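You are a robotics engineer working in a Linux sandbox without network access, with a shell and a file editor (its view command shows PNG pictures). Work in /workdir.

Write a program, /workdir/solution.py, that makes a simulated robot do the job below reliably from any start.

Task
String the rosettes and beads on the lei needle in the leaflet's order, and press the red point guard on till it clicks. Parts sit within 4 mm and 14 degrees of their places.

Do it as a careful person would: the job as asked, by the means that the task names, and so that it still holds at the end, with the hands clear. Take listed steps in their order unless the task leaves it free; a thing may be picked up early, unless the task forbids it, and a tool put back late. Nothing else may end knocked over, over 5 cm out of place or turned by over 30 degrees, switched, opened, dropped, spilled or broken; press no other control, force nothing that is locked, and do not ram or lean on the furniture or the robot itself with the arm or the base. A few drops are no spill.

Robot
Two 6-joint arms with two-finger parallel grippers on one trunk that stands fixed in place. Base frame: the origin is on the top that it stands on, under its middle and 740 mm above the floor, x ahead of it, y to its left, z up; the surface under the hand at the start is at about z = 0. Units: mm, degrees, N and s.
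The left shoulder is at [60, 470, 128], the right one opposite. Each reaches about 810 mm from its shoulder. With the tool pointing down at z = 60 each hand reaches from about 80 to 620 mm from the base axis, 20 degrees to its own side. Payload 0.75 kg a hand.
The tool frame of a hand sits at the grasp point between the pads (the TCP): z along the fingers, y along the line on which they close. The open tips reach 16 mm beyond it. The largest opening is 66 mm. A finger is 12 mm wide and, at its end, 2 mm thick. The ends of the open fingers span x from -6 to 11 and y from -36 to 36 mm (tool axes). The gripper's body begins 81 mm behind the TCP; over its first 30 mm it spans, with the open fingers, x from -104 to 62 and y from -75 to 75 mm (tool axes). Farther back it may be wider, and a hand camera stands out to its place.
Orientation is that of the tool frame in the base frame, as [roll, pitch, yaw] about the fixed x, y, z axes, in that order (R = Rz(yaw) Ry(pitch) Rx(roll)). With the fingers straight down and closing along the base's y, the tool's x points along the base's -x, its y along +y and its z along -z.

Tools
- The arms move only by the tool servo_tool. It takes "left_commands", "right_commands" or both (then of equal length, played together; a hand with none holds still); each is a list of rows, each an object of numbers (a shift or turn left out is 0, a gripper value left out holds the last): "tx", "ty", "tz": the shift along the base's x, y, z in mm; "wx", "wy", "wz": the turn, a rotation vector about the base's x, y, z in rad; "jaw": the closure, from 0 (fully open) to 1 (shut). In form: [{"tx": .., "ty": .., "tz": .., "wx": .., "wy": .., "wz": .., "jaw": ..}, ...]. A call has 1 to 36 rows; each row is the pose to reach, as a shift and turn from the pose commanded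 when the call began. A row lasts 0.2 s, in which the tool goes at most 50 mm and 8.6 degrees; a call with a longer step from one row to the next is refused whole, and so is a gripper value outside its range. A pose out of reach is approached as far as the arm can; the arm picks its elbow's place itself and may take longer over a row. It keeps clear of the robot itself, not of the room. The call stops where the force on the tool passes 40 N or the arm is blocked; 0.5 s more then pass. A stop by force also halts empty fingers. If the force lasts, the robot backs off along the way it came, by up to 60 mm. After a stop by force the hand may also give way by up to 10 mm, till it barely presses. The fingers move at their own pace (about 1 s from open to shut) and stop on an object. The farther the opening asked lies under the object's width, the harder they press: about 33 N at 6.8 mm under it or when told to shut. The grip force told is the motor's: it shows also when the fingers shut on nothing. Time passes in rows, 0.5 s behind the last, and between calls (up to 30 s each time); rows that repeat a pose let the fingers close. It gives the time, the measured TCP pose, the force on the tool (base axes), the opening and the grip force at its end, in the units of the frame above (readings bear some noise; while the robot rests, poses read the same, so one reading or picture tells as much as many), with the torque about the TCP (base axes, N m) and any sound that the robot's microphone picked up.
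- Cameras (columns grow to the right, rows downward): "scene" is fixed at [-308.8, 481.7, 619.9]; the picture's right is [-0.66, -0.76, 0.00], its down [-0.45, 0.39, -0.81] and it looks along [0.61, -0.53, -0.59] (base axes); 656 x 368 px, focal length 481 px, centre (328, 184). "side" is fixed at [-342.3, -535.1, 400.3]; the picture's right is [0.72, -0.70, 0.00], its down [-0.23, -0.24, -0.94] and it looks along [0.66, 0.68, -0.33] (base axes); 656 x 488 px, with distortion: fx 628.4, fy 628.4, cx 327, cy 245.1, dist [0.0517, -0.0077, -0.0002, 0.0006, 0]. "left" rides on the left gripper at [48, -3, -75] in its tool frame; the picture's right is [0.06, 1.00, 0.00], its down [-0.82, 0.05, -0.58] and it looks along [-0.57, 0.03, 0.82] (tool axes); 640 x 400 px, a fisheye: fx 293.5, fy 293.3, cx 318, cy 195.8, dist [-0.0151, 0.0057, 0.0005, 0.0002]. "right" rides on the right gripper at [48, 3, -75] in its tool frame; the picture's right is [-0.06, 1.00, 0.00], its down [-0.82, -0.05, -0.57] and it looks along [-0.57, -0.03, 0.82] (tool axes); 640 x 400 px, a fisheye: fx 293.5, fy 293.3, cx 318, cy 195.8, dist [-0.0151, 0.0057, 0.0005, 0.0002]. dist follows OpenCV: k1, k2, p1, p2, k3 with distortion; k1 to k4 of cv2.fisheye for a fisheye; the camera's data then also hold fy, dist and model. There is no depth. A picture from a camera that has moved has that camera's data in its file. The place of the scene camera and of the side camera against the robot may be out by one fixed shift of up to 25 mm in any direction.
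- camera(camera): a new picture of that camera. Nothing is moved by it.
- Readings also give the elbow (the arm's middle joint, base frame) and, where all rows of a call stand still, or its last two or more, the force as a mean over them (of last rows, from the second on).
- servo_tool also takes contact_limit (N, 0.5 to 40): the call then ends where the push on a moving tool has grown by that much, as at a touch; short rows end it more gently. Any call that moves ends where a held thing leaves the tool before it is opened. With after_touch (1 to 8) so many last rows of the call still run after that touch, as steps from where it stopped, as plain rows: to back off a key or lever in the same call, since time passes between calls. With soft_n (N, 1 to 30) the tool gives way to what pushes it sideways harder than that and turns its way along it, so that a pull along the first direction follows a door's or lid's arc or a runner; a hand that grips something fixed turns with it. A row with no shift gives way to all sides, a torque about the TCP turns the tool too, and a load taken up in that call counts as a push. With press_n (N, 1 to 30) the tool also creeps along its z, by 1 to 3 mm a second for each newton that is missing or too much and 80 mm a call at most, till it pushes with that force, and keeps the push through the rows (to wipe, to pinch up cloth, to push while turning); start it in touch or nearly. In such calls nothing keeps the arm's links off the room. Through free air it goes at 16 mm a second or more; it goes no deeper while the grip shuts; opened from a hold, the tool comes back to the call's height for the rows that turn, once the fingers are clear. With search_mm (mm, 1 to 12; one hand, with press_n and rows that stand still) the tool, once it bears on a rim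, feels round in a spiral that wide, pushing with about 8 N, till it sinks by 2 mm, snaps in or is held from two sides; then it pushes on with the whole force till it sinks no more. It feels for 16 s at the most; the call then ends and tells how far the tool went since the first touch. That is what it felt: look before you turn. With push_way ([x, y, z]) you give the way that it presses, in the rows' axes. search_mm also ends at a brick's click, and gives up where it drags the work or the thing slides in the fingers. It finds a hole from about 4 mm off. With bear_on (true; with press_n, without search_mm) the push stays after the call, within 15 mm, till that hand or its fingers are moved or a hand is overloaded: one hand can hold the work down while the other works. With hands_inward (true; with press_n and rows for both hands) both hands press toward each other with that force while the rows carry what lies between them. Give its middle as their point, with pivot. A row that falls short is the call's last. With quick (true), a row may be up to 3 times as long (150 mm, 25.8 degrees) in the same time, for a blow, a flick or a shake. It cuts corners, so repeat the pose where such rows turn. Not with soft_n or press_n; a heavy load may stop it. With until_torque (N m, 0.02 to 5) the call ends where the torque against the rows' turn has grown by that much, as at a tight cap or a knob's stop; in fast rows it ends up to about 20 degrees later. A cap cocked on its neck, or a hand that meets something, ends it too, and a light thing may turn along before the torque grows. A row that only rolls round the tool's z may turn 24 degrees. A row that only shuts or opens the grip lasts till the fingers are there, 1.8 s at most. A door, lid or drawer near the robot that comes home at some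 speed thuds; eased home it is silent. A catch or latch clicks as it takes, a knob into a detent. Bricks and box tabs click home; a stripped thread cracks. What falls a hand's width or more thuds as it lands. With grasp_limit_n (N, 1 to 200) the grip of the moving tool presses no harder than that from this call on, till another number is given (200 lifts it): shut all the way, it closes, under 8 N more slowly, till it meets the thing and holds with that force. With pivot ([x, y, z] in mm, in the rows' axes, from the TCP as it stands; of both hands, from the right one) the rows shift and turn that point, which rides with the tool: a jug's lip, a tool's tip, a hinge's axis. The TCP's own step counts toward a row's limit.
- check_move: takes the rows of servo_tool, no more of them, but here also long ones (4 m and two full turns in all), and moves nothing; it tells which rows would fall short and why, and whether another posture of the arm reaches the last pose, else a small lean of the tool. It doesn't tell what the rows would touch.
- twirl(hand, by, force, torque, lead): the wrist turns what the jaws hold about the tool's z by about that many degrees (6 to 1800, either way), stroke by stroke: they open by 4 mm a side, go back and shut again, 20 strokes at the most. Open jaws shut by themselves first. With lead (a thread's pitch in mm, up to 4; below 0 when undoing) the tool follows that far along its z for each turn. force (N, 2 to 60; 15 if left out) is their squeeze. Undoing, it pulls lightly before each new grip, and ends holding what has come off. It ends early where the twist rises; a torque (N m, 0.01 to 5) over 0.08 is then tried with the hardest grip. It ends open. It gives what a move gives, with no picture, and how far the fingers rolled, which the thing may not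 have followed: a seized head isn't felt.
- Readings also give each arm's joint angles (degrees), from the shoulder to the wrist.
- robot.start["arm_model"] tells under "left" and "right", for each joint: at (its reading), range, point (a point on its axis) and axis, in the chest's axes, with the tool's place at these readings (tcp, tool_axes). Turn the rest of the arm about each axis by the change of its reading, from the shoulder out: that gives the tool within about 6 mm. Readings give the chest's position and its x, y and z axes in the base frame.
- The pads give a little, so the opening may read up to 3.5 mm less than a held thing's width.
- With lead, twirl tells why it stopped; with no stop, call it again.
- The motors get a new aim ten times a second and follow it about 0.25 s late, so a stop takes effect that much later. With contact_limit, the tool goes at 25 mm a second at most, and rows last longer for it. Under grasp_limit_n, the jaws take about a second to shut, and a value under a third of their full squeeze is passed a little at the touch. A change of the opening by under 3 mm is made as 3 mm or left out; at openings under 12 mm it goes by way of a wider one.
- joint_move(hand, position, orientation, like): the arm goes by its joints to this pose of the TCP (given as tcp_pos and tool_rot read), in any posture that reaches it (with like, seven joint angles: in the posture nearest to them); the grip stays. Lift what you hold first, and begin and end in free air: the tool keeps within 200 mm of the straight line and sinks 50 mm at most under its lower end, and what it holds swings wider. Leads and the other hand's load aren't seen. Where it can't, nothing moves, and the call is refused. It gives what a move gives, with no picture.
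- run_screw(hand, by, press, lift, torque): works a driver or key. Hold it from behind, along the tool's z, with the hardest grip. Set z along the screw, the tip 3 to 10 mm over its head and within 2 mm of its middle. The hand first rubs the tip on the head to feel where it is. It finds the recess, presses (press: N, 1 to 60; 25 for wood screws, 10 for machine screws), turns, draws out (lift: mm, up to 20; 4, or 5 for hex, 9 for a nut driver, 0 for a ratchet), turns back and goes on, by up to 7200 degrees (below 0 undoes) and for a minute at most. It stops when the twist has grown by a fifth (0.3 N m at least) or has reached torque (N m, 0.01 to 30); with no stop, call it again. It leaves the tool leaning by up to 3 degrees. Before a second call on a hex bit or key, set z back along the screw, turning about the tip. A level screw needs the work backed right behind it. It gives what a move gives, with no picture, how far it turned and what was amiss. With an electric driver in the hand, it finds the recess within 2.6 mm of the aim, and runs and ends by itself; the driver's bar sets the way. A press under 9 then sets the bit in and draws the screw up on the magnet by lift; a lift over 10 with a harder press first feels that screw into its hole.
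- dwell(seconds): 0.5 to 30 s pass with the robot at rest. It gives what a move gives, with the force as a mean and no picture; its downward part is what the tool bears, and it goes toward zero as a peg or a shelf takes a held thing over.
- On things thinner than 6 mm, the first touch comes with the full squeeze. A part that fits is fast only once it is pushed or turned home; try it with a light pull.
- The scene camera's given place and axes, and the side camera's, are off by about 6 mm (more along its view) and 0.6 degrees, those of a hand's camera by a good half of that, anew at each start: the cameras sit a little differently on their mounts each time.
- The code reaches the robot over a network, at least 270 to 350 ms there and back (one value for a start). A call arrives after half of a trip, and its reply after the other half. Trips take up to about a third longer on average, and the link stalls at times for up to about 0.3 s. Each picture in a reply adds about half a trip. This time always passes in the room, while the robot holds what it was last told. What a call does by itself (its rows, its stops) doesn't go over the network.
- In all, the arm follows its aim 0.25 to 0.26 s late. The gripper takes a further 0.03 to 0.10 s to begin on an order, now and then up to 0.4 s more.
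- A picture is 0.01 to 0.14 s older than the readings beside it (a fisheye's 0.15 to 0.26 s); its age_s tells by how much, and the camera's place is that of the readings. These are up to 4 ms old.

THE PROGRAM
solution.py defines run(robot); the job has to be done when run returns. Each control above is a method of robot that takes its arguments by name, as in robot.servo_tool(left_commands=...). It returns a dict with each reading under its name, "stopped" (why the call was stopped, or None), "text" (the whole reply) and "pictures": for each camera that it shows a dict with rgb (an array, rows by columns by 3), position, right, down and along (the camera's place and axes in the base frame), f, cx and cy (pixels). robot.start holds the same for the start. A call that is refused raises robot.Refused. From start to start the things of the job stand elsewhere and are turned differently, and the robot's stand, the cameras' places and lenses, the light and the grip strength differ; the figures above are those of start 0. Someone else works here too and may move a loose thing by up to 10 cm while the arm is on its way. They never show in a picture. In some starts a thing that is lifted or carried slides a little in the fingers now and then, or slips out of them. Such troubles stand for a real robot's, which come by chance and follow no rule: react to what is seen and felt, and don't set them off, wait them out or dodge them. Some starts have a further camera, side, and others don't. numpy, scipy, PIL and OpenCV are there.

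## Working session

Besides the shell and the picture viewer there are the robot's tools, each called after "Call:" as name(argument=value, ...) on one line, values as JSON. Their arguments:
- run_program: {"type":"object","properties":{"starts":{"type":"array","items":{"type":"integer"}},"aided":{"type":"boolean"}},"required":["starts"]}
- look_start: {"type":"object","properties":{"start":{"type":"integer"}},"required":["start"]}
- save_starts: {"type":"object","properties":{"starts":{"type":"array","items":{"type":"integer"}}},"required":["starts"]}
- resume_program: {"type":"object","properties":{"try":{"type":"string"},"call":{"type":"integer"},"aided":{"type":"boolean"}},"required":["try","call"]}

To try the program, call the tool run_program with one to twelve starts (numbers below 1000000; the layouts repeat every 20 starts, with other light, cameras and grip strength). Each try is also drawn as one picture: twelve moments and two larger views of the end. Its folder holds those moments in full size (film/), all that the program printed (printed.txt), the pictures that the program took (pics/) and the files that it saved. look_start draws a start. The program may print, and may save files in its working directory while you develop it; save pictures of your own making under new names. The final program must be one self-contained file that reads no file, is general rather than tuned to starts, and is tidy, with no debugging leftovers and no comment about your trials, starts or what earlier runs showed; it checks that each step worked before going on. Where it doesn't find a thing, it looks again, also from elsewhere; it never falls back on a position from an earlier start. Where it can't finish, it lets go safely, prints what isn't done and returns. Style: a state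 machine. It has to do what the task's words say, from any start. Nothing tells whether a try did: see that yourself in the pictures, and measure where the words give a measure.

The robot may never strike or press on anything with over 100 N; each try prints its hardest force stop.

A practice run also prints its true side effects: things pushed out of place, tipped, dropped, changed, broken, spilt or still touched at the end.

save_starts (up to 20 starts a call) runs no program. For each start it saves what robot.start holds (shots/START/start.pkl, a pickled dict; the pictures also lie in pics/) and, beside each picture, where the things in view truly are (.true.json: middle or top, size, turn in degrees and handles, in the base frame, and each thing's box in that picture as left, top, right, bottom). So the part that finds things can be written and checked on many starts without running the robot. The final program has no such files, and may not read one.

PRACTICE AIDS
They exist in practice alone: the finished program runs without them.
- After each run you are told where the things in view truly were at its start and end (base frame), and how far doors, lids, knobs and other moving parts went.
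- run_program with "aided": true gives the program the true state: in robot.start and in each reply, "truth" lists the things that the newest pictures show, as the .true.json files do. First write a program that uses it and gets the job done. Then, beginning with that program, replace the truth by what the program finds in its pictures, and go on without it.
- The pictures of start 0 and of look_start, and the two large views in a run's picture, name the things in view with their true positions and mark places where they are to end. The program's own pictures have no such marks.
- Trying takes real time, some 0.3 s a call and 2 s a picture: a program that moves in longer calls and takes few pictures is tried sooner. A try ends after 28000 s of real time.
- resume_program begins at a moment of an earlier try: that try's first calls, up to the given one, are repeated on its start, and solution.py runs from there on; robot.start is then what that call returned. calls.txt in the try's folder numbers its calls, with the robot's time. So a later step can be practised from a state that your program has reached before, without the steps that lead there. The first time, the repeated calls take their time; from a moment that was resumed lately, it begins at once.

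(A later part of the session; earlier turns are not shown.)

View /workdir/view/a.png

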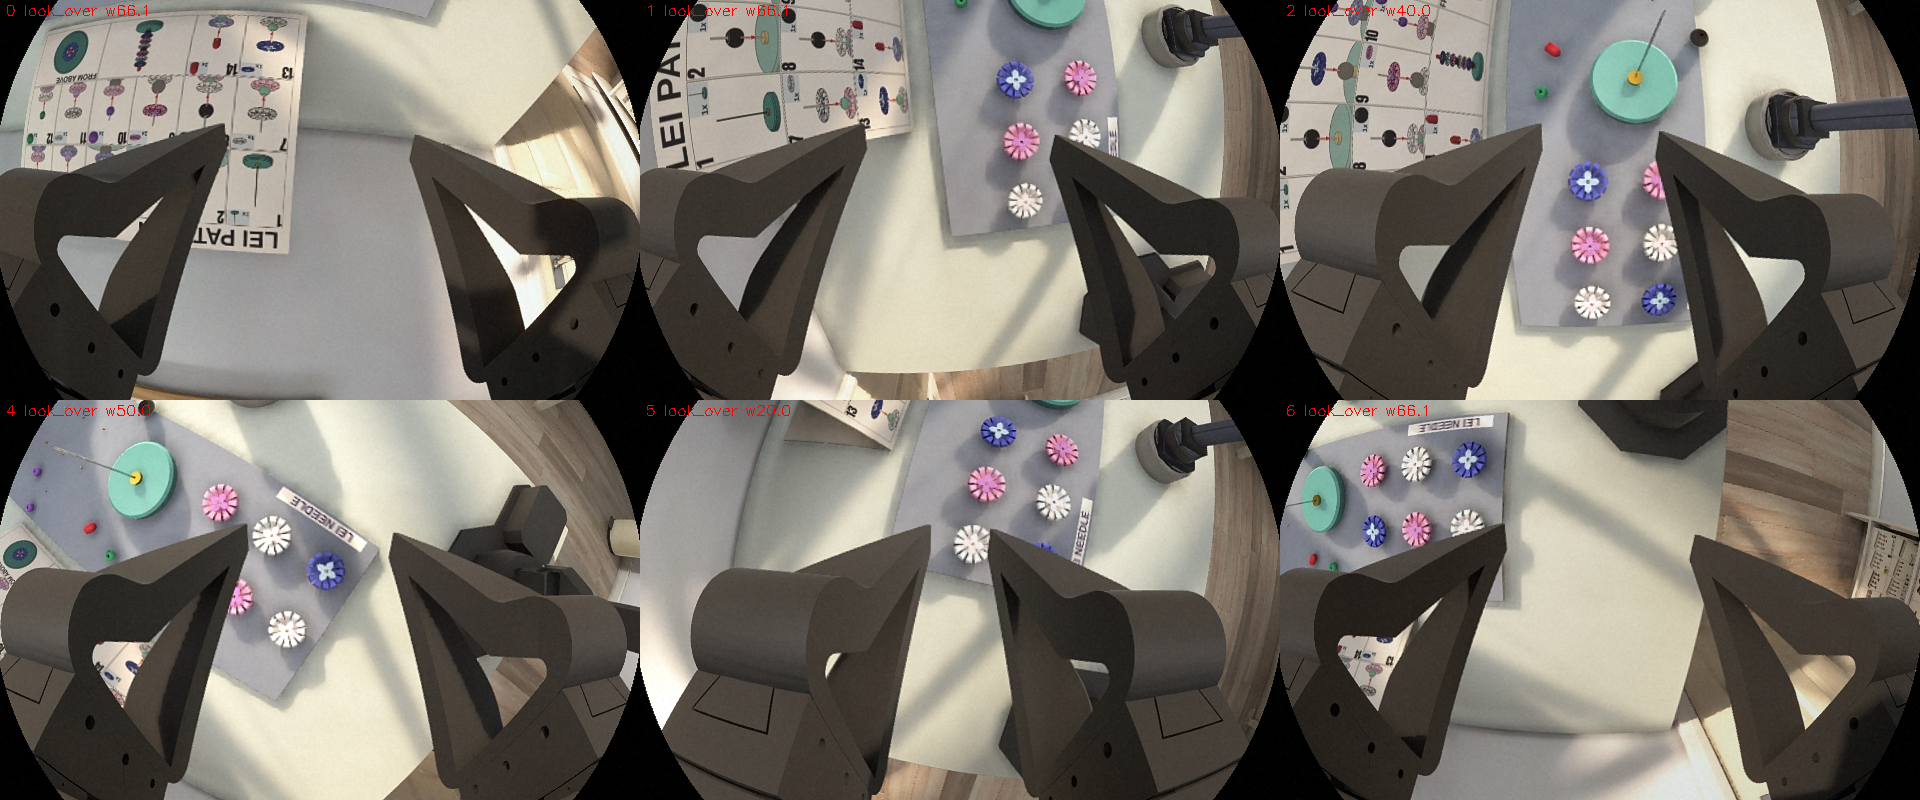

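```bash
cd /workdir && wc -l src/*.py && cat src/h_job.py
```

```text
  183 src/a_geom.py
  148 src/b_view.py
   84 src/c_room.py
  178 src/d_arm.py
  148 src/e_survey.py
  217 src/f_parts.py
   91 src/g_plan.py
  472 src/h_job.py
 1521 total


# ----------------------------------------------------------------------------- the job

OVERVIEW = [(290, 120, 310, -175, -25, 66), (350, 130, 310, -100, 25, 66), (250, 60, 300, -95, 35, 40),
            (130, 90, 300, -110, 25, 66), (170, 200, 300, -150, 30, 50), (280, 270, 300, -80, 35, 20),
            (240, 380, 300, 180, 15, 66), (300, 310, 310, 115, 10, 66)]  # left hand's x, y, z, heading, lean, opening
REST = np.array([300.0, 480.0, 320.0])
UNSEEN_EASEL = np.array([(-1, 0, 0, -480.0), (0, 0, 1, LEAFLET_TOP)])
UNSEEN_STAND = (300, 0, 300, NEEDLE_TIP + 18)
RETRY_SHIFTS = np.vstack([np.zeros((2, 2)), 1.5 * circle(6)[[0, 3, 1, 4, 2, 5]], 3.0 * circle(10)])
GRIPS = {"bead": 25.0, "guard": 20.0, "rosette": 8.0}
MOST_PUSH = 30.0
MOST_SETBACKS = 12


class Job:
    """The state machine: each state does one step, checks it, and returns the state that follows."""

    def __init__(self, robot):
        self.arms = [Arm(robot, hand) for hand in HANDS]
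        self.arm = None
        self.easel, self.board, self.pins, self.stand = UNSEEN_EASEL, None, [], None
        self.stations, self.loose, self.overview = {}, [], []
        self.grasp = self.held = None
        self.strung, self.setbacks, self.misses, self.tried = 0, 0, 0, []

    def run(self):
        state = self.survey
        while state:
            try:
                state = state()
            except Trouble as trouble:
                print(f"Setback: {trouble}.")
                self.setbacks += 1
                state = self.recover if self.setbacks <= MOST_SETBACKS else self.give_up

    # ---- states

    def survey(self):
        """Look the table over with both hands, calibrate the arms by what they see, and find the things."""
        self.stand, self.loose = None, []
        for arm in self.arms:
            self.rest(arm)
        for arm in self.arms:
            self.overview += self.look_over(arm)
            arm.white = neutral([view.rgb for view in self.overview if view.arm is arm])
        found = [s for view in self.overview for s in sightings(view)]
        corners = [(view, *corner) for view in self.overview for corner in seen_corners(view)]
        groups = [group for group in grouped(found, 40) if len(group) >= 3]
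        if len(groups) < 6:
            raise Trouble("too few things are in sight")
        adjust(self.arms, groups, corners)
        easel = find_easel(self.overview)
        if easel is None:
            raise Trouble("the leaflet is not in sight")
        self.easel = easel
        groups = self.confirmed(found)
        adjust(self.arms, groups, corners)
        things = [Thing(group[0].kind, located(group)) for group in groups]
        self.stand = next((replace(thing, axis=UP) for thing in things if thing.kind is STAND), None)
        if self.stand is None:
            raise Trouble("the needle stand is not in sight")
        self.loose = [thing for thing in things if thing.kind is not STAND]
        self.board, self.pins = lay_board(self.stand.place[:2], [t.place[:2] for t in self.loose if t.kind.form == "rosette"])
        return self.sight_needle

    def sight_needle(self):
        """Find, while the needle is still bare, where its point lies for each arm."""
        for arm in self.arms[::-1]:
            if arm not in self.stations:
                self.stations[arm] = self.set_up_station(arm)
        self.setbacks = 0
        return self.choose

    def choose(self):
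        """Decide which part comes next, and how to take it."""
        if self.strung == len(LEAFLET_ORDER):
            return self.press
        things = [thing for thing in self.loose if thing.kind is self.wanted()]
        if not things:
            return self.search
        self.grasp = self.best_grasp(things, ways_to_string) or self.best_grasp(things, ways_to_shift)
        if self.grasp is None:
            self.loose, self.tried = [thing for thing in self.loose if thing not in things], []
            raise Trouble(f"no hand can get at the {self.wanted().name}")
        return self.inspect

    def search(self):
        """Look for the wanted part all over the table."""
        found = []
        for arm in sorted(self.arms, key=lambda arm: arm is not self.arm):
            for view in self.look_over(arm):
                found += sightings(view, KINDS[:-1])
                self.take_note(found)
                if any(thing.kind is self.wanted() for thing in self.loose):
                    return self.choose
        raise Trouble(f"the {self.wanted().name} is not in sight")

    def inspect(self):
        """Measure the part from two sides, and see that the grasp still suits it."""
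        grasp, thing = self.grasp, self.grasp.thing
        self.tried.append(grasp)
        views = self.look_round(grasp.arm, grasp.tcp(), grasp.heading, grasp.lean, WIDEST)
        found = [s for view in views for s in sightings(view, KINDS[:-1])]
        guesses = [s.place() for s in found[::-1] if s.kind is thing.kind and norm(s.place() - thing.place) < 20]
        seen = None
        for place in [thing.place] + guesses:
            seen = seen or measure(views, Thing(thing.kind, place))
        if seen is None:
            self.loose.remove(thing)
            self.take_note(found)
            raise Trouble(f"the {thing.kind.name} is no longer where it was")
        thing.place, thing.axis = seen.place, seen.axis
        self.take_note(found)
        for heading, lean, upright in (ways_to_string if grasp.upright else ways_to_shift)(thing):
            if upright == grasp.upright and abs(wrapped(heading - grasp.heading)) < (8 if thing.stands() else 25) and abs(lean - grasp.lean) < 15:
                self.grasp = Grasp(grasp.arm, thing, heading, lean, upright)
                if self.rate(self.grasp) is not None:
                    return self.take
        if len(self.tried) > 3 * MOST_SETBACKS:
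            raise Trouble(f"the {thing.kind.name} looks different each time")
        return self.choose

    def take(self):
        """Go down round the part, grip it and lift it."""
        grasp, arm, thing = self.grasp, self.grasp.arm, self.grasp.thing
        self.go(arm, grasp.tcp() + 34 * UP, grasp.rot(), grasp.opening())
        seen = measure([arm.look()], thing, 0.5, 1.0)
        if seen is None or norm(seen.place - thing.place) > 4:
            raise Trouble(f"the {thing.kind.name} has moved")
        short = arm.lower(grasp.point(), seen.place, seen.place[2] + 8, 1.2)
        if short > 2.5:
            raise Trouble(f"the fingers met something beside the {thing.kind.name}")
        arm.grip(GRIPS[thing.kind.form])
        sizes = 2 * thing.kind.radius, 28 if thing.kind.form == "rosette" else 2 * thing.kind.half
        if not min(sizes) - 3 < arm.width < max(sizes) + 2:
            raise Trouble(f"the {thing.kind.name} is not properly between the fingers")
        p, rot = arm.pose()
        self.held = Thing(thing.kind, (seen.place - p) @ rot * [1, 0, 1], seen.axis @ rot)
        self.loose.remove(thing)
        arm.lift(25)
        return self.carry if grasp.upright else self.lay_down

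    def lay_down(self):
        """Lay the part down on a free spot, turned so that it can be taken for the needle."""
        self.set_down(lambda thing: self.best_grasp([thing], ways_to_string))
        self.misses = 0
        return self.choose

    def carry(self):
        """Bring the part beside the needle, and see whether the stand is still in its place."""
        self.watch_stand(self.grasp.arm)
        return self.thread

    def thread(self):
        """Lower the part over the needle's point; if it is held up there, lift it and try a little aside."""
        arm, kind, station = self.grasp.arm, self.held.kind, self.stations[self.grasp.arm]
        tip, depth = station.tips[self.grasp.upright], 9.0 if kind is GUARD else kind.half + 8
        for _ in range(3):
            self.go(arm, *self.held_over(tip + HOVER * UP), None)
            self.check_hold()
            if angle_between(arm.pose()[1][2], self.held_over(tip)[1][2]) > 12:
                continue
            entry = self.held.place - kind.half * self.held_over(tip)[1][2]
            aside = np.r_[RETRY_SHIFTS[self.misses % len(RETRY_SHIFTS)], 0]
            short = arm.lower(entry, tip + aside - depth * UP, tip[2] + 3, 0.6)
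            if short < (4.5 if kind is GUARD else 3) and self.check_hold() < 1.5:
                station.tips[self.grasp.upright] = tip + 0.7 * aside
                return self.release
            self.misses += 1
            arm.lift(depth - short + 25)
        raise Trouble(f"the {kind.name} does not go over the needle's point")

    def release(self):
        """Let the part slide down, and see that it sits on the needle."""
        arm, kind = self.grasp.arm, self.held.kind
        self.let_go()
        view = self.watch_stand(arm)
        if self.on_needle(view) is None:
            before = sum(thing.kind is kind for thing in self.loose)
            self.take_note([s for arm in self.arms for view in self.look_over(arm) for s in sightings(view, [kind])])
            if sum(thing.kind is kind for thing in self.loose) > max(before, LEAFLET_ORDER[self.strung + 1:].count(kind)):
                raise Trouble(f"the {kind.name} fell beside the needle")
        print(f"The {kind.name} is on the needle.")
        self.strung, self.setbacks, self.misses, self.tried = self.strung + 1, 0, 0, []
        return self.choose

    def press(self):
        """Press the guard home with the shut fingers."""
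        if any(arm.clicks for arm in self.arms):
            return self.finish
        guard = Thing(GUARD, self.tip() + 2 * UP, UP)
        above, ways = guard.place + (GUARD.half + FINGER_END) * UP, []
        for arm in self.arms:
            room = self.room(arm, arm_aside=True)
            ways += [(worth - 2 * abs(lean), arm, heading, lean) for heading in HEADINGS[::2] for lean in (0, -9, 9, -18, 18)
                     if (worth := merit(room, above + 8 * UP, attitude(heading, lean), 0, 30)) is not None]
        if not ways:
            raise Trouble("no hand can get above the point guard")
        _, arm, heading, lean = sorted(ways, key=lambda way: -way[0])[self.setbacks % len(ways)]
        seen = measure(self.look_round(arm, above - 15 * UP, heading, lean, 0), guard, 3.0, 2.0)
        if seen is None:
            raise Trouble("the point guard does not show on the needle")
        top, rot = seen.place + GUARD.half * UP, attitude(heading, lean)
        end = np.array([-GUARD.radius * np.sin(np.radians(lean)) / 2, 0, FINGER_END])
        self.go(arm, top - rot @ end + 30 * UP, rot, 0)
        arm.lower(end, top - 14 * UP, top[2] + 3, 0.5, MOST_PUSH)
        arm.lift(25)
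        if not arm.clicks:
            raise Trouble("the point guard has not clicked")
        return self.finish

    def finish(self):
        for arm in self.arms:
            self.rest(arm)
        print("The lei is strung and the point guard has clicked on.")

    def recover(self):
        """Get the hand clear after a setback, and go on from what it holds."""
        arm = self.arm
        if self.held is not None and not arm.holds():
            print(f"The {self.held.kind.name} has slipped out of the fingers.")
            self.held = None
        if arm is not None:
            if self.held is None and arm.shut:
                arm.set_opening(min(1.5 * arm.width + 14, WIDEST))
            if arm.pose()[0][2] < NEEDLE_TIP + HOVER:
                arm.lift(30)
        if self.held is not None:
            return self.carry if self.grasp.upright and self.misses < len(RETRY_SHIFTS) else self.lay_down
        if self.stand is None:
            return self.survey
        return self.choose if len(self.stations) == len(self.arms) else self.sight_needle

    def give_up(self):
        """Put down what the hand holds, clear the hands, and tell what is left undone."""
        steps = [self.recover, lambda: self.held and self.set_down(lambda thing: True)]
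        for step in steps + [lambda arm=arm: self.rest(arm) for arm in self.arms]:
            try:
                step()
            except Trouble as trouble:
                print(f"While clearing the hands: {trouble}.")
        left = [kind.name for kind in LEAFLET_ORDER[self.strung:]]
        print("Not done: " + (f"stringing {', '.join(left)}; " if left else "") + "pressing the point guard home.")

    # ---- what is where

    def wanted(self):
        return LEAFLET_ORDER[self.strung]

    def tip(self):
        return np.r_[self.stand.place[:2], NEEDLE_TIP]

    def stack_top(self):
        return COLLAR_TOP + sum(2 * kind.half for kind in LEAFLET_ORDER[:self.strung] if kind is not GUARD)

    def room(self, arm, thing=None, arm_aside=False):
        """What the arm has to keep clear of; on its way to a thing, that thing and its support do not count."""
        posts, solids = [UNSEEN_STAND], [self.easel]
        if self.stand is not None:
            foot, guarded = self.stand.place[:2], self.strung == len(LEAFLET_ORDER)
            posts = [(*foot, 7 if guarded else 3, NEEDLE_TIP + 13 * guarded), (*foot, BLUE.radius if self.strung else 10, self.stack_top())]
            posts += [other.post() for other in self.loose if other is not thing]
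            posts += [pin for pin in self.pins if thing is None or norm(pin[:2] - thing.place[:2]) > 8]
            if thing is None or norm(thing.place[:2] - foot) > STAND.radius:
                posts.append((*foot, STAND.radius, DISC_TOP))
            if thing is not None and outside(self.board[:4], thing.place) > 0:
                solids.append(self.board)
        other = self.arms[1 - self.arms.index(arm)]
        return Room(arm, None if arm_aside else other, posts, solids)

    def confirmed(self, found):
        """The groups of sightings that show a thing lying about, not one on the leaflet or on the needle."""
        def lies_about(sighting):
            eye, place = sighting.view.eye()[0], sighting.place()
            ray = np.linspace(place, eye, 60)
            if outside(self.easel[:3], place) == 0:
                return False
            return not self.strung or not np.any((norm(ray[:, :2] - self.stand.place[:2]) < 16) & (ray[:, 2] < self.stack_top()) & (ray[:, 2] > COLLAR_TOP))

        return [group for group in grouped([s for s in found if lies_about(s)], 14) if len(group) >= 2]

    def take_note(self, found):
        """Add the things that the sightings show in new places."""
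        for group in self.confirmed(found):
            thing = Thing(group[0].kind, located(group))
            if not any(other.kind is thing.kind and norm(other.place - thing.place) < 16 for other in self.loose):
                self.loose.append(thing)

    def rate(self, grasp):
        """The merit of a grasp, or None if it will not do."""
        station = self.stations[grasp.arm]
        if grasp.upright and (station is None or grasp.upright not in station.tips):
            return None
        worth = merit(self.room(grasp.arm, grasp.thing, arm_aside=True), grasp.tcp(), grasp.rot(), grasp.opening())
        if worth is None:
            return None
        if grasp.upright and grasp.thing.kind.form == "rosette":
            worth += 10 * ((grasp.heading - station.heading) % 90 == 0) + 4 * (grasp.heading == station.heading)
        return worth + 2 * (grasp.arm is self.arm) - 25 * grasp.endwise() ** 2

    def best_grasp(self, things, ways):
        """The best grasp of any of these things; those tried before count for less, and none is tried a fourth time."""
        rated = []
        for grasp in (Grasp(arm, thing, *way) for thing in things for arm in self.arms for way in ways(thing)):
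            here = [tried for tried in self.tried if norm(tried.thing.place - grasp.thing.place) < 16]
            alike = sum(tried.arm is grasp.arm and abs(wrapped(tried.heading - grasp.heading)) < 20
                        and abs(tried.lean - grasp.lean) < 15 for tried in here)
            if alike < 3 and (worth := self.rate(grasp)) is not None:
                rated.append((worth - 3 * len(here) - 15 * alike, grasp))
        return max(rated, key=lambda pair: pair[0])[1] if rated else None

    # ---- moving and looking

    def reach(self, arm, p, rot, opening):
        """Move the hand to a pose, the other one standing aside; False if there is no clear way."""
        if arm is not self.arm and self.arm is not None:
            self.rest(self.arm)
        self.arm = arm
        q = arm.chain.solve(p, rot)
        load = 0 if self.held is None else self.held.kind.radius - 6
        legs = None if q is None else self.room(arm).route(q, max(arm.width, opening or 0), load)
        if legs is None:
            return False
        try:
            arm.travel(legs, opening)
        except OutOfReach:
            return False
        return True

    def go(self, arm, p, rot, opening):
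        if not self.reach(arm, p, rot, opening):
            raise Trouble(f"the {arm.hand} hand has no clear way to {np.round(p)}")

    def rest(self, arm):
        place = REST * [1, arm.side, 1]
        if norm(arm.pose()[0] - place) > 40:
            self.arm = arm
            self.go(arm, place, attitude(180, 0), None)

    def look_over(self, arm):
        """Views of the table from above; after setbacks they are taken from other places."""
        shift = min(12 * self.setbacks, 50) * flat(137 * self.setbacks)
        for x, y, z, heading, lean, opening in OVERVIEW:
            if self.reach(arm, [x, y * arm.side, z] + shift, attitude(heading * arm.side, lean), opening):
                yield arm.look()

    def look_round(self, arm, p, heading, lean, opening):
        """Two views, some way apart, from behind a pose."""
        views, rot = [], attitude(heading, lean)
        for offset in ((12, 32, 63), (12, -32, 63), (24, 0, 72), (-20, 25, 52), (-20, -25, 52), (-6, 0, 56), (-30, 0, 80)):
            if self.reach(arm, p - rot @ offset, rot, opening):
                views.append(arm.look())
            if len(views) == 2:
                return views
        raise Trouble(f"the {arm.hand} hand has no room to look round {np.round(p)}")

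    def set_up_station(self, arm):
        """Choose the arm's heading at the needle and sight the point from all round; None if it is out of reach."""
        room, options = self.room(arm, arm_aside=True), []
        for heading in HEADINGS:
            worths = {lean: merit(room, self.tip() + 8 * UP, attitude(heading, lean), 50) for lean in (STANDING_LEAN, LYING_LEAN)}
            for side in (-1, 1) * (worths[STANDING_LEAN] is not None):
                lookout = -60 * flat(heading) + side * 120 * flat(heading + 90) + HOVER * UP
                worth = merit(room, self.tip() + lookout, attitude(heading, STANDING_LEAN), WIDEST, 15)
                leans = [lean for lean in worths if worths[lean] is not None]
                if worth is not None:
                    options.append((worth / 2 + sum(worths[lean] + 100 for lean in leans), heading, lookout, leans))
        if not options:
            return None
        _, heading, lookout, leans = sorted(options, key=lambda option: -option[0])[self.setbacks % len(options)]
        station = Station(heading, lookout, self.stand, {})
        self.go(arm, self.tip() + lookout, attitude(heading, STANDING_LEAN), WIDEST)
        station.stand = seek(arm.look(), self.stand, lattice(105, 15))
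        if station.stand is None:
            raise Trouble("the needle stand does not show")
        self.stand = station.stand
        for lean in leans:
            rot, lines = attitude(heading, lean), []
            over = self.tip() + HOVER * UP - rot @ arm.camera_in_tool()[0] * [1, 1, 0]
            for angle in (225, 135, 45, 315, 180, 270, 90):
                if len(lines) < 4 and self.reach(arm, over + 27 * flat(heading + angle), rot, WIDEST):
                    view = arm.look()
                    stand = measure([view], self.stand, 1.0, 0.1)
                    lines += [line] if stand and (line := needle_line(view, stand)) else []
            if len(lines) >= 3:
                normals, offsets = map(np.array, zip(*lines))
                point = np.linalg.lstsq(normals, offsets, rcond=None)[0]
                if np.abs(normals @ point - offsets).max() < 0.8:
                    station.tips[lean] = np.r_[point, NEEDLE_TIP]
        if len(station.tips) < len(leans) and self.setbacks < 4:
            raise Trouble("the needle's point does not show clearly")
        return station

    def watch_stand(self, arm):
        """Look at the stand from the arm's lookout and follow it if it has moved; gives that view."""
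        station = self.stations[arm]
        for _ in range(3):
            self.go(arm, np.r_[station.stand.place[:2], NEEDLE_TIP] + station.lookout, attitude(station.heading, STANDING_LEAN), None)
            view = arm.look()
            seen = seek(view, station.stand, lattice(105, 15), 0.2)
            if seen is None:
                raise Trouble("the needle stand does not show")
            shift = (seen.place - station.stand.place) * [1, 1, 0]
            if norm(shift) > 1.0:
                station.tips = {lean: tip + shift for lean, tip in station.tips.items()}
                self.stand = station.stand = replace(station.stand, place=station.stand.place + shift)
            if norm(shift) < 10:
                break
        return view

    def on_needle(self, view):
        """The wanted part, if the view shows it on top of the others."""
        kind = self.wanted()
        height = NEEDLE_TIP + 2 if kind is GUARD else self.stack_top() + kind.half
        expected = Thing(kind, np.r_[self.stations[view.arm].tips[STANDING_LEAN][:2], height], UP)
        seen = seek(view, expected, [UP * rise for rise in (-6, -3, 3, 6)], 2.0, 3.0)
        return seen if seen and norm(seen.place - expected.place) < 8 else None

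    def held_over(self, place):
        """The pose at which the hand holds its part upright, with its middle at this place."""
        rot = attitude(self.stations[self.grasp.arm].heading, self.grasp.upright)
        axis = rot @ self.held.axis
        if self.held.kind.form == "bead":
            axis *= np.sign(axis[2])
        if angle_between(axis, UP) > 4:
            rot = swing(axis, UP) @ rot
        return place - rot @ self.held.place, rot

    def check_hold(self):
        """Measure how the part sits between the fingers; gives how far it has shifted there since it was last seen."""
        arm, before = self.grasp.arm, self.held
        view = arm.look()
        p, rot = arm.pose()
        squash = max(1 - (arm.width + 1.4) / (2 * before.kind.radius), 0) * (before.kind.form == "rosette")
        expected = Thing(before.kind, p + rot @ before.place, rot @ before.axis, pinch=np.sqrt(squash) * rot[:, 1])
        seen = seek(view, expected, lattice(9, 7), 0.7, 8.0)
        if not arm.holds() or seen is None:
            raise Trouble(f"the {before.kind.name} does not show between the fingers")
        self.held = Thing(before.kind, (seen.place - p) @ rot, seen.axis @ rot)
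        return norm(seen.place - expected.place) + np.radians(angle_between(seen.axis, expected.axis)) * 3

    def let_go(self):
        """Take the weight off the held part, open the fingers and lift them clear."""
        arm = self.grasp.arm
        arm.nudge(UP * max(arm.lag() - 3, 0) / 2)
        self.held = None
        arm.set_opening(self.grasp.opening())
        arm.lift(30)

    def set_down(self, suits):
        """Put the held part down on the nearest free spot of the board where it suits."""
        grasp, arm, kind = self.grasp, self.grasp.arm, self.held.kind
        height = BOARD_TOP + (kind.half if grasp.thing.stands() else kind.radius)
        room = self.room(arm)
        spots = [spot for spot in self.stand.place * [1, 1, 0] + height * UP + lattice(320, 19)
                 if (self.board[:4, :3] @ spot - self.board[:4, 3]).max() < -25 and norm(spot - self.stand.place) > 120
                 and (norm(room.posts[:, :2] - spot[:2]) - room.posts[:, 2]).min() > kind.radius + 20]
        for spot in sorted(spots, key=lambda spot: norm(spot - arm.pose()[0]))[:30]:
            for heading in sorted(HEADINGS[::2], key=lambda heading: abs(wrapped(heading - grasp.heading))):
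                rot = attitude(heading, grasp.lean)
                p, thing = spot - rot @ self.held.place, Thing(kind, spot, rot @ self.held.axis)
                if (merit(room, p, rot, grasp.opening()) or 0) > 20 and suits(thing) and self.reach(arm, p + HOVER * UP, rot, None):
                    arm.lower(self.held.place, spot - 1.5 * UP, height + 5, 2.0)
                    self.loose.append(thing)
                    return self.let_go()
        raise Trouble(f"there is no free spot for the {kind.name}")


def run(robot):
    Job(robot).run()
```

```bash
cd /workdir && cat src/d_arm.py src/c_room.py
```

```text
# ----------------------------------------------------------------------------- arms

STICTION_STEP = 0.5  # how much farther the aim goes when the joints stick


class Trouble(Exception):
    """A step did not come out as it should."""


class OutOfReach(Trouble):
    """The arm could not get to a pose."""


class Arm:
    """One arm: its readings, its calibration and the ways it moves. Poses are true ones unless named as read."""

    def __init__(self, robot, hand):
        self.robot, self.hand = robot, hand
        self.side = 1 if hand == "left" else -1
        self.chain = Chain(robot.start, hand)
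        self.errors = np.zeros(17)  # joint offsets (6), sag (5), shift (3) and turn (3) of the camera's mount
        self.clicks, self.shut = 0, False
        self.white = neutral([robot.start["pictures"][hand]["rgb"]])
        self.note(robot.start)
        self.aim = p, rot = self.chain.pose(self.q)
        picture = robot.start["pictures"][hand]
        self.mount = (rot.T @ (np.array(picture["position"]) - p),
                      rot.T @ squared_up(np.transpose([picture[k] for k in ("right", "down", "along")])))

    def note(self, reply):
        """Take over the readings of a reply."""
        def reading(name):
            return np.array(reply[f"{self.hand}_{name}"], float)

        rot = Rotation.from_euler("xyz", reading("tool_rot"), degrees=True).as_matrix()
        coarse = np.radians(reading("joint angles"))[self.chain.live]
        fine = self.chain.follow(reading("tcp_pos"), rot, coarse)
        self.q = coarse if fine is None else fine
        self.force, self.width = reading("force"), float(reading("grip_width"))
        self.clicks += any(word in str(reply.get("heard")) for word in ("snap", "click"))

    def holds(self):
        return self.shut and self.width > 8

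    def bend(self, q, errors=None):
        """How far the true joint angles lie from their readings."""
        errors = self.errors if errors is None else errors
        p, rot, points, axes = self.chain.links(q)
        levers = np.cross(axes, (p - 110 * rot[..., 2])[..., None, :] - points)[..., 2] / 300
        return np.radians(errors[:6] + np.r_[0, errors[6:11]] * levers)

    def joints(self):
        return self.q + self.bend(self.q)

    def pose(self):
        return self.chain.pose(self.joints())

    def camera_in_tool(self, errors=None):
        errors = self.errors if errors is None else errors
        return self.mount[0] + errors[11:14], turn(np.radians(errors[14:17])) @ self.mount[1]

    def eye(self, q, errors=None):
        p, rot = self.chain.pose(q + self.bend(q, errors))
        place, axes = self.camera_in_tool(errors)
        return p + rot @ place, rot @ axes

    def look(self):
        return View(self, self.robot.camera(camera=self.hand)["pictures"][self.hand])

    def play(self, poses, opening=None, **options):
        """Run through poses as read; a stop or a pose out of reach raises Trouble."""
        rows = []
        for p, rot in poses:
            step = np.r_[p - self.aim[0], turn_vector(rot @ self.aim[1].T)]
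            rows.append(dict(zip(("tx", "ty", "tz", "wx", "wy", "wz"), map(float, step))))
            if opening is not None:
                rows[-1]["jaw"] = float(np.clip(1 - opening / WIDEST, 0, 1))
        try:
            reply = self.robot.servo_tool(**{self.hand + "_commands": rows}, **options)
        except self.robot.Refused as refusal:
            raise Trouble(f"a move was refused ({refusal})")
        self.note(reply)
        self.aim = self.chain.pose(self.q)
        self.shut |= opening == 0
        if reply["stopped"]:
            raise Trouble(f"the {self.hand} arm was {reply['stopped']}")
        if "out of reach" in reply["text"]:
            raise OutOfReach(f"the {self.hand} arm fell short of a pose")
        self.aim = poses[-1]
        self.shut &= not opening

    def travel(self, legs, opening=None, pace=30.0):
        """Follow legs of true joint angles, resting a moment at the end of each."""
        poses = [self.aim]
        for leg in legs:
            for p, rot in zip(*self.chain.pose(leg - self.bend(leg))):
                poses += [(p, rot)]
            poses += [poses[-1]]
        poses = paced(poses, pace) + [poses[-1]]
        for first in range(0, len(poses), 25):
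            self.play(poses[first:first + 25], opening)

    def nudge(self, shift):
        p, rot = self.aim
        rows = int(norm(shift) / 10) + 1
        self.play([(p + np.multiply(shift, k / rows), rot) for k in range(1, rows + 1)])

    def set_opening(self, opening):
        self.play([self.aim] * 5, opening)

    def grip(self, force):
        """Shut the fingers with this force, and wait until they are at rest."""
        for rows in (6, 1, 1, 1, 1):
            before = self.width
            self.play([self.aim] * rows, 0, grasp_limit_n=force)
            if abs(self.width - before) < 0.6:
                break

    def lag(self):
        """How far the hand stays above its aim."""
        return self.chain.pose(self.q)[0][2] - self.aim[0][2]

    def lift(self, height):
        """Raise the hand straight up by about this much, whatever its aim trails by."""
        top = self.pose()[0][2] + height
        for _ in range(4):
            if self.pose()[0][2] < top - 4:
                self.nudge(UP * (top - self.pose()[0][2] + max(self.lag(), 0) + 3))

    def lower(self, point, goal, gate, tolerance, push=None):
        """Steer a point of the hand down onto the goal, passing the gate's height only when in line.

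        Ends where the hand is held up or, with a push (N), at that force or a click. Gives the height still missing."""
        outward = unit((goal - self.chain.shoulder) * [1, 1, 0])
        ways = np.array([outward, np.cross(UP, outward)])
        earlier, wound, height, free, waits, drop, clicks = np.zeros(2), np.zeros(2), None, None, 0, 0.0, self.clicks
        for _ in range(90):
            p, now = self.pose()
            here = p + now @ point
            aside, short, clear = ways @ (goal - here), here[2] - goal[2], here[2] - gate
            if height is not None and (free is None or clear > 0 and height - here[2] > 0.6 * drop > 0):
                free = self.lag(), self.force[2]
            pressed, trailing = (self.force[2] - free[1], self.lag() - free[0]) if free and clear < 1 else (0, 0)
            held_up = trailing > 6 or trailing > 3 and pressed > 5
            if short < 0.6 or (held_up if push is None else pressed > push or self.clicks > clicks):
                return max(short, 0.0)
            if push is not None and pressed > 5 and norm(aside) > 2.5:
                break
            drop = min(np.clip(0.4 * clear, 1.8, 9) if clear > -2 else 3.0, max(short, 1.2))
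            if 0 < clear < 9 and norm(aside) > tolerance + 0.15 * clear and waits < 12:
                drop, waits = 0.0, waits + 1
            stuck = (np.abs(aside) > 0.4) & (aside * earlier > 0.7 * earlier ** 2)
            freed = ~stuck & (aside * np.sign(wound) < 0.6)
            steer = 0.5 * aside * (np.abs(aside) > 0.25) + STICTION_STEP * np.sign(aside) * stuck - np.clip(0.35 * wound, -1.4, 1.4) * freed
            earlier, wound, height = aside, (wound + steer * stuck) * ~freed, here[2]
            self.nudge(steer @ ways - drop * UP)
        raise Trouble(f"the {self.hand} hand could not be steered down")


def paced(poses, pace):
    """Rows along a string of poses, none longer than the pace or than a small turn; repeated poses stay."""
    rows, last = [], poses[0]
    for i in range(1, len(poses)):
        here, after = poses[i], poses[min(i + 1, len(poses) - 1)]
        if here is not after and here is not poses[i - 1] and stride(last, after, pace) <= 1:
            continue
        count = max(1, int(np.ceil(stride(last, here, pace))))
        spin = turn_vector(here[1] @ last[1].T)
        rows += [(last[0] + (here[0] - last[0]) * k / count, turn(spin * k / count) @ last[1])
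                 for k in range(1, count + 1)]
        last = here
    return rows


def stride(a, b, pace):
    return max(norm(b[0] - a[0]) / pace, np.degrees(norm(turn_vector(b[1] @ a[1].T))) / 7)


# ----------------------------------------------------------------------------- keeping clear

TRAVEL_HEIGHT = 285.0
FINGER_BALLS = np.array([(1, 12, 6.5), (2, 1, 9), (5, -14, 12), (9, -34, 18), (14, -60, 25)], float)  # out, z, radius
BODY_BALLS = np.array([(0, y, -100, 28) for y in (-52, -18, 18, 52)]
                      + [(-78, 0, -105, 33), (-42, 0, -115, 25), (50, 0, -82, 18),
                         (0, 0, -135, 36), (0, 0, -170, 38), (0, 0, -205, 44)], float)
FINGERS = slice(0, 2 * len(FINGER_BALLS))
BODY = slice(2 * len(FINGER_BALLS), None)


def arm_balls(chain, q, opening):
    """Centres and radii of balls that wrap the fingers, the hand and the arm at these joint angles."""
    p, rot, points, _ = chain.links(q)
    fingers = [(0, side * (opening / 2 + out), z, radius) for side in (-1, 1) for out, z, radius in FINGER_BALLS]
    hand = np.vstack([fingers, BODY_BALLS])
    shoulder, elbow, wrist = (points[..., i, None, :] for i in (1, 2, 4))
    steps = np.linspace(0.15, 1, 7)[:, None]
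    centres = [p[..., None, :] + hand[:, :3] @ np.swapaxes(rot, -1, -2),
               wrist + (elbow - wrist) * steps, shoulder + (elbow - shoulder) * steps[2:]]
    return np.concatenate(centres, -2), np.r_[hand[:, 3], 48, 44, 34, 32, 32, 38, 45, [40] * 5]


def outside(solid, points):
    """How far points lie outside a solid that is given by its planes (outward normal, offset)."""
    return norm(np.maximum(points @ solid[:, :3].T - solid[:, 3], 0))


class Room:
    """What an arm has to keep clear of: upright posts, balls, solids bounded by planes, and the table."""

    def __init__(self, arm, other, posts, solids):
        trunk = [(-0.3 * max(z - 90, 0), 0, z, 28) for z in range(110, 600, 30)]
        bases = [(0, 0, 50, 110)] + [(arm.chain.shoulder[0], side * arm.chain.shoulder[1], *size)
                                     for side in (-1, 1) for size in ((111, 80), (70, 160))]
        self.arm, self.solids, self.balls = arm, solids, np.array(trunk, float)
        if other is not None:
            centres, radii = arm_balls(other.chain, other.joints(), other.width)
            self.balls = np.vstack([trunk, np.c_[centres, radii + 10]])
        self.posts = np.array(bases + list(posts), float)

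    def gaps(self, q, opening):
        """The free space round each of the arm's balls."""
        centres, radii = arm_balls(self.arm.chain, q, opening)
        sideways = norm(centres[..., None, :2] - self.posts[:, :2]) - self.posts[:, 2]
        above = centres[..., None, 2] - self.posts[:, 3]
        gaps = np.hypot(np.maximum(sideways, 0), np.maximum(above, 0)).min(-1)
        gaps = np.minimum(gaps, (norm(centres[..., None, :] - self.balls[:, :3]) - self.balls[:, 3]).min(-1))
        for solid in self.solids:
            gaps = np.minimum(gaps, outside(solid, centres))
        gaps[..., BODY] = np.minimum(gaps[..., BODY], centres[..., BODY, 2] - BOARD_TOP)
        return (gaps - radii)[..., :-5]

    def rise(self, q, top):
        """Joint angles along the way straight up from q to this height, or as far as the arm reaches."""
        chain, path = self.arm.chain, [q]
        p, rot = chain.pose(q)
        for z in np.linspace(p[2], max(top, p[2]), int(np.ceil(max(top - p[2], 0) / 15)) + 1)[1:]:
            higher = chain.follow(np.r_[p[:2], z], rot, path[-1])
            if not chain.allows(higher):
                break
            path.append(higher)

    def route(self, goal, opening, load=0.0):
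        """Legs of joint angles that lead to the goal: up, across and down again."""
        chain, start = self.arm.chain, self.arm.joints()
        hub = chain.solve(np.r_[chain.shoulder[:2] + 300 * flat(-45 * self.arm.side)[:2], 320], attitude(135 * self.arm.side, 0))
        for top, by_hub in ((0, 0), (110, 0), (TRAVEL_HEIGHT, 0), (TRAVEL_HEIGHT + 45, 0), (TRAVEL_HEIGHT, 1), (0, 1)):
            up, down = self.rise(start, top), self.rise(goal, top)[::-1]
            stops = [up[-1]] + [np.r_[hub[:5], (start[5] + goal[5]) / 2]] * by_hub + [down[0]]
            level = np.vstack([np.linspace(a, b, int(np.degrees(np.abs(b - a).max()) / 1.5) + 2)
                               for a, b in zip(stops, stops[1:])])
            tips = chain.pose(level)[0]
            gaps = self.gaps(level, opening)
            gaps[:, FINGERS] -= load
            wanted = np.minimum(18.0, np.minimum(*(gaps[end] - 3 + 0.15 * norm(tips - tips[end])[:, None] for end in (0, -1))))
            short = norm(tips - tips[0]).max() < 110 and np.degrees(np.abs(goal - start).max()) < 30
            high = top >= TRAVEL_HEIGHT or gaps.min() >= 18 and tips[:, 2].min() > 85
            if np.all(gaps >= wanted) and (short or high) and self.gaps(down, opening).min() > -3:
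                return [leg for leg in (up, level, down) if len(leg) > 1]
        return None
```

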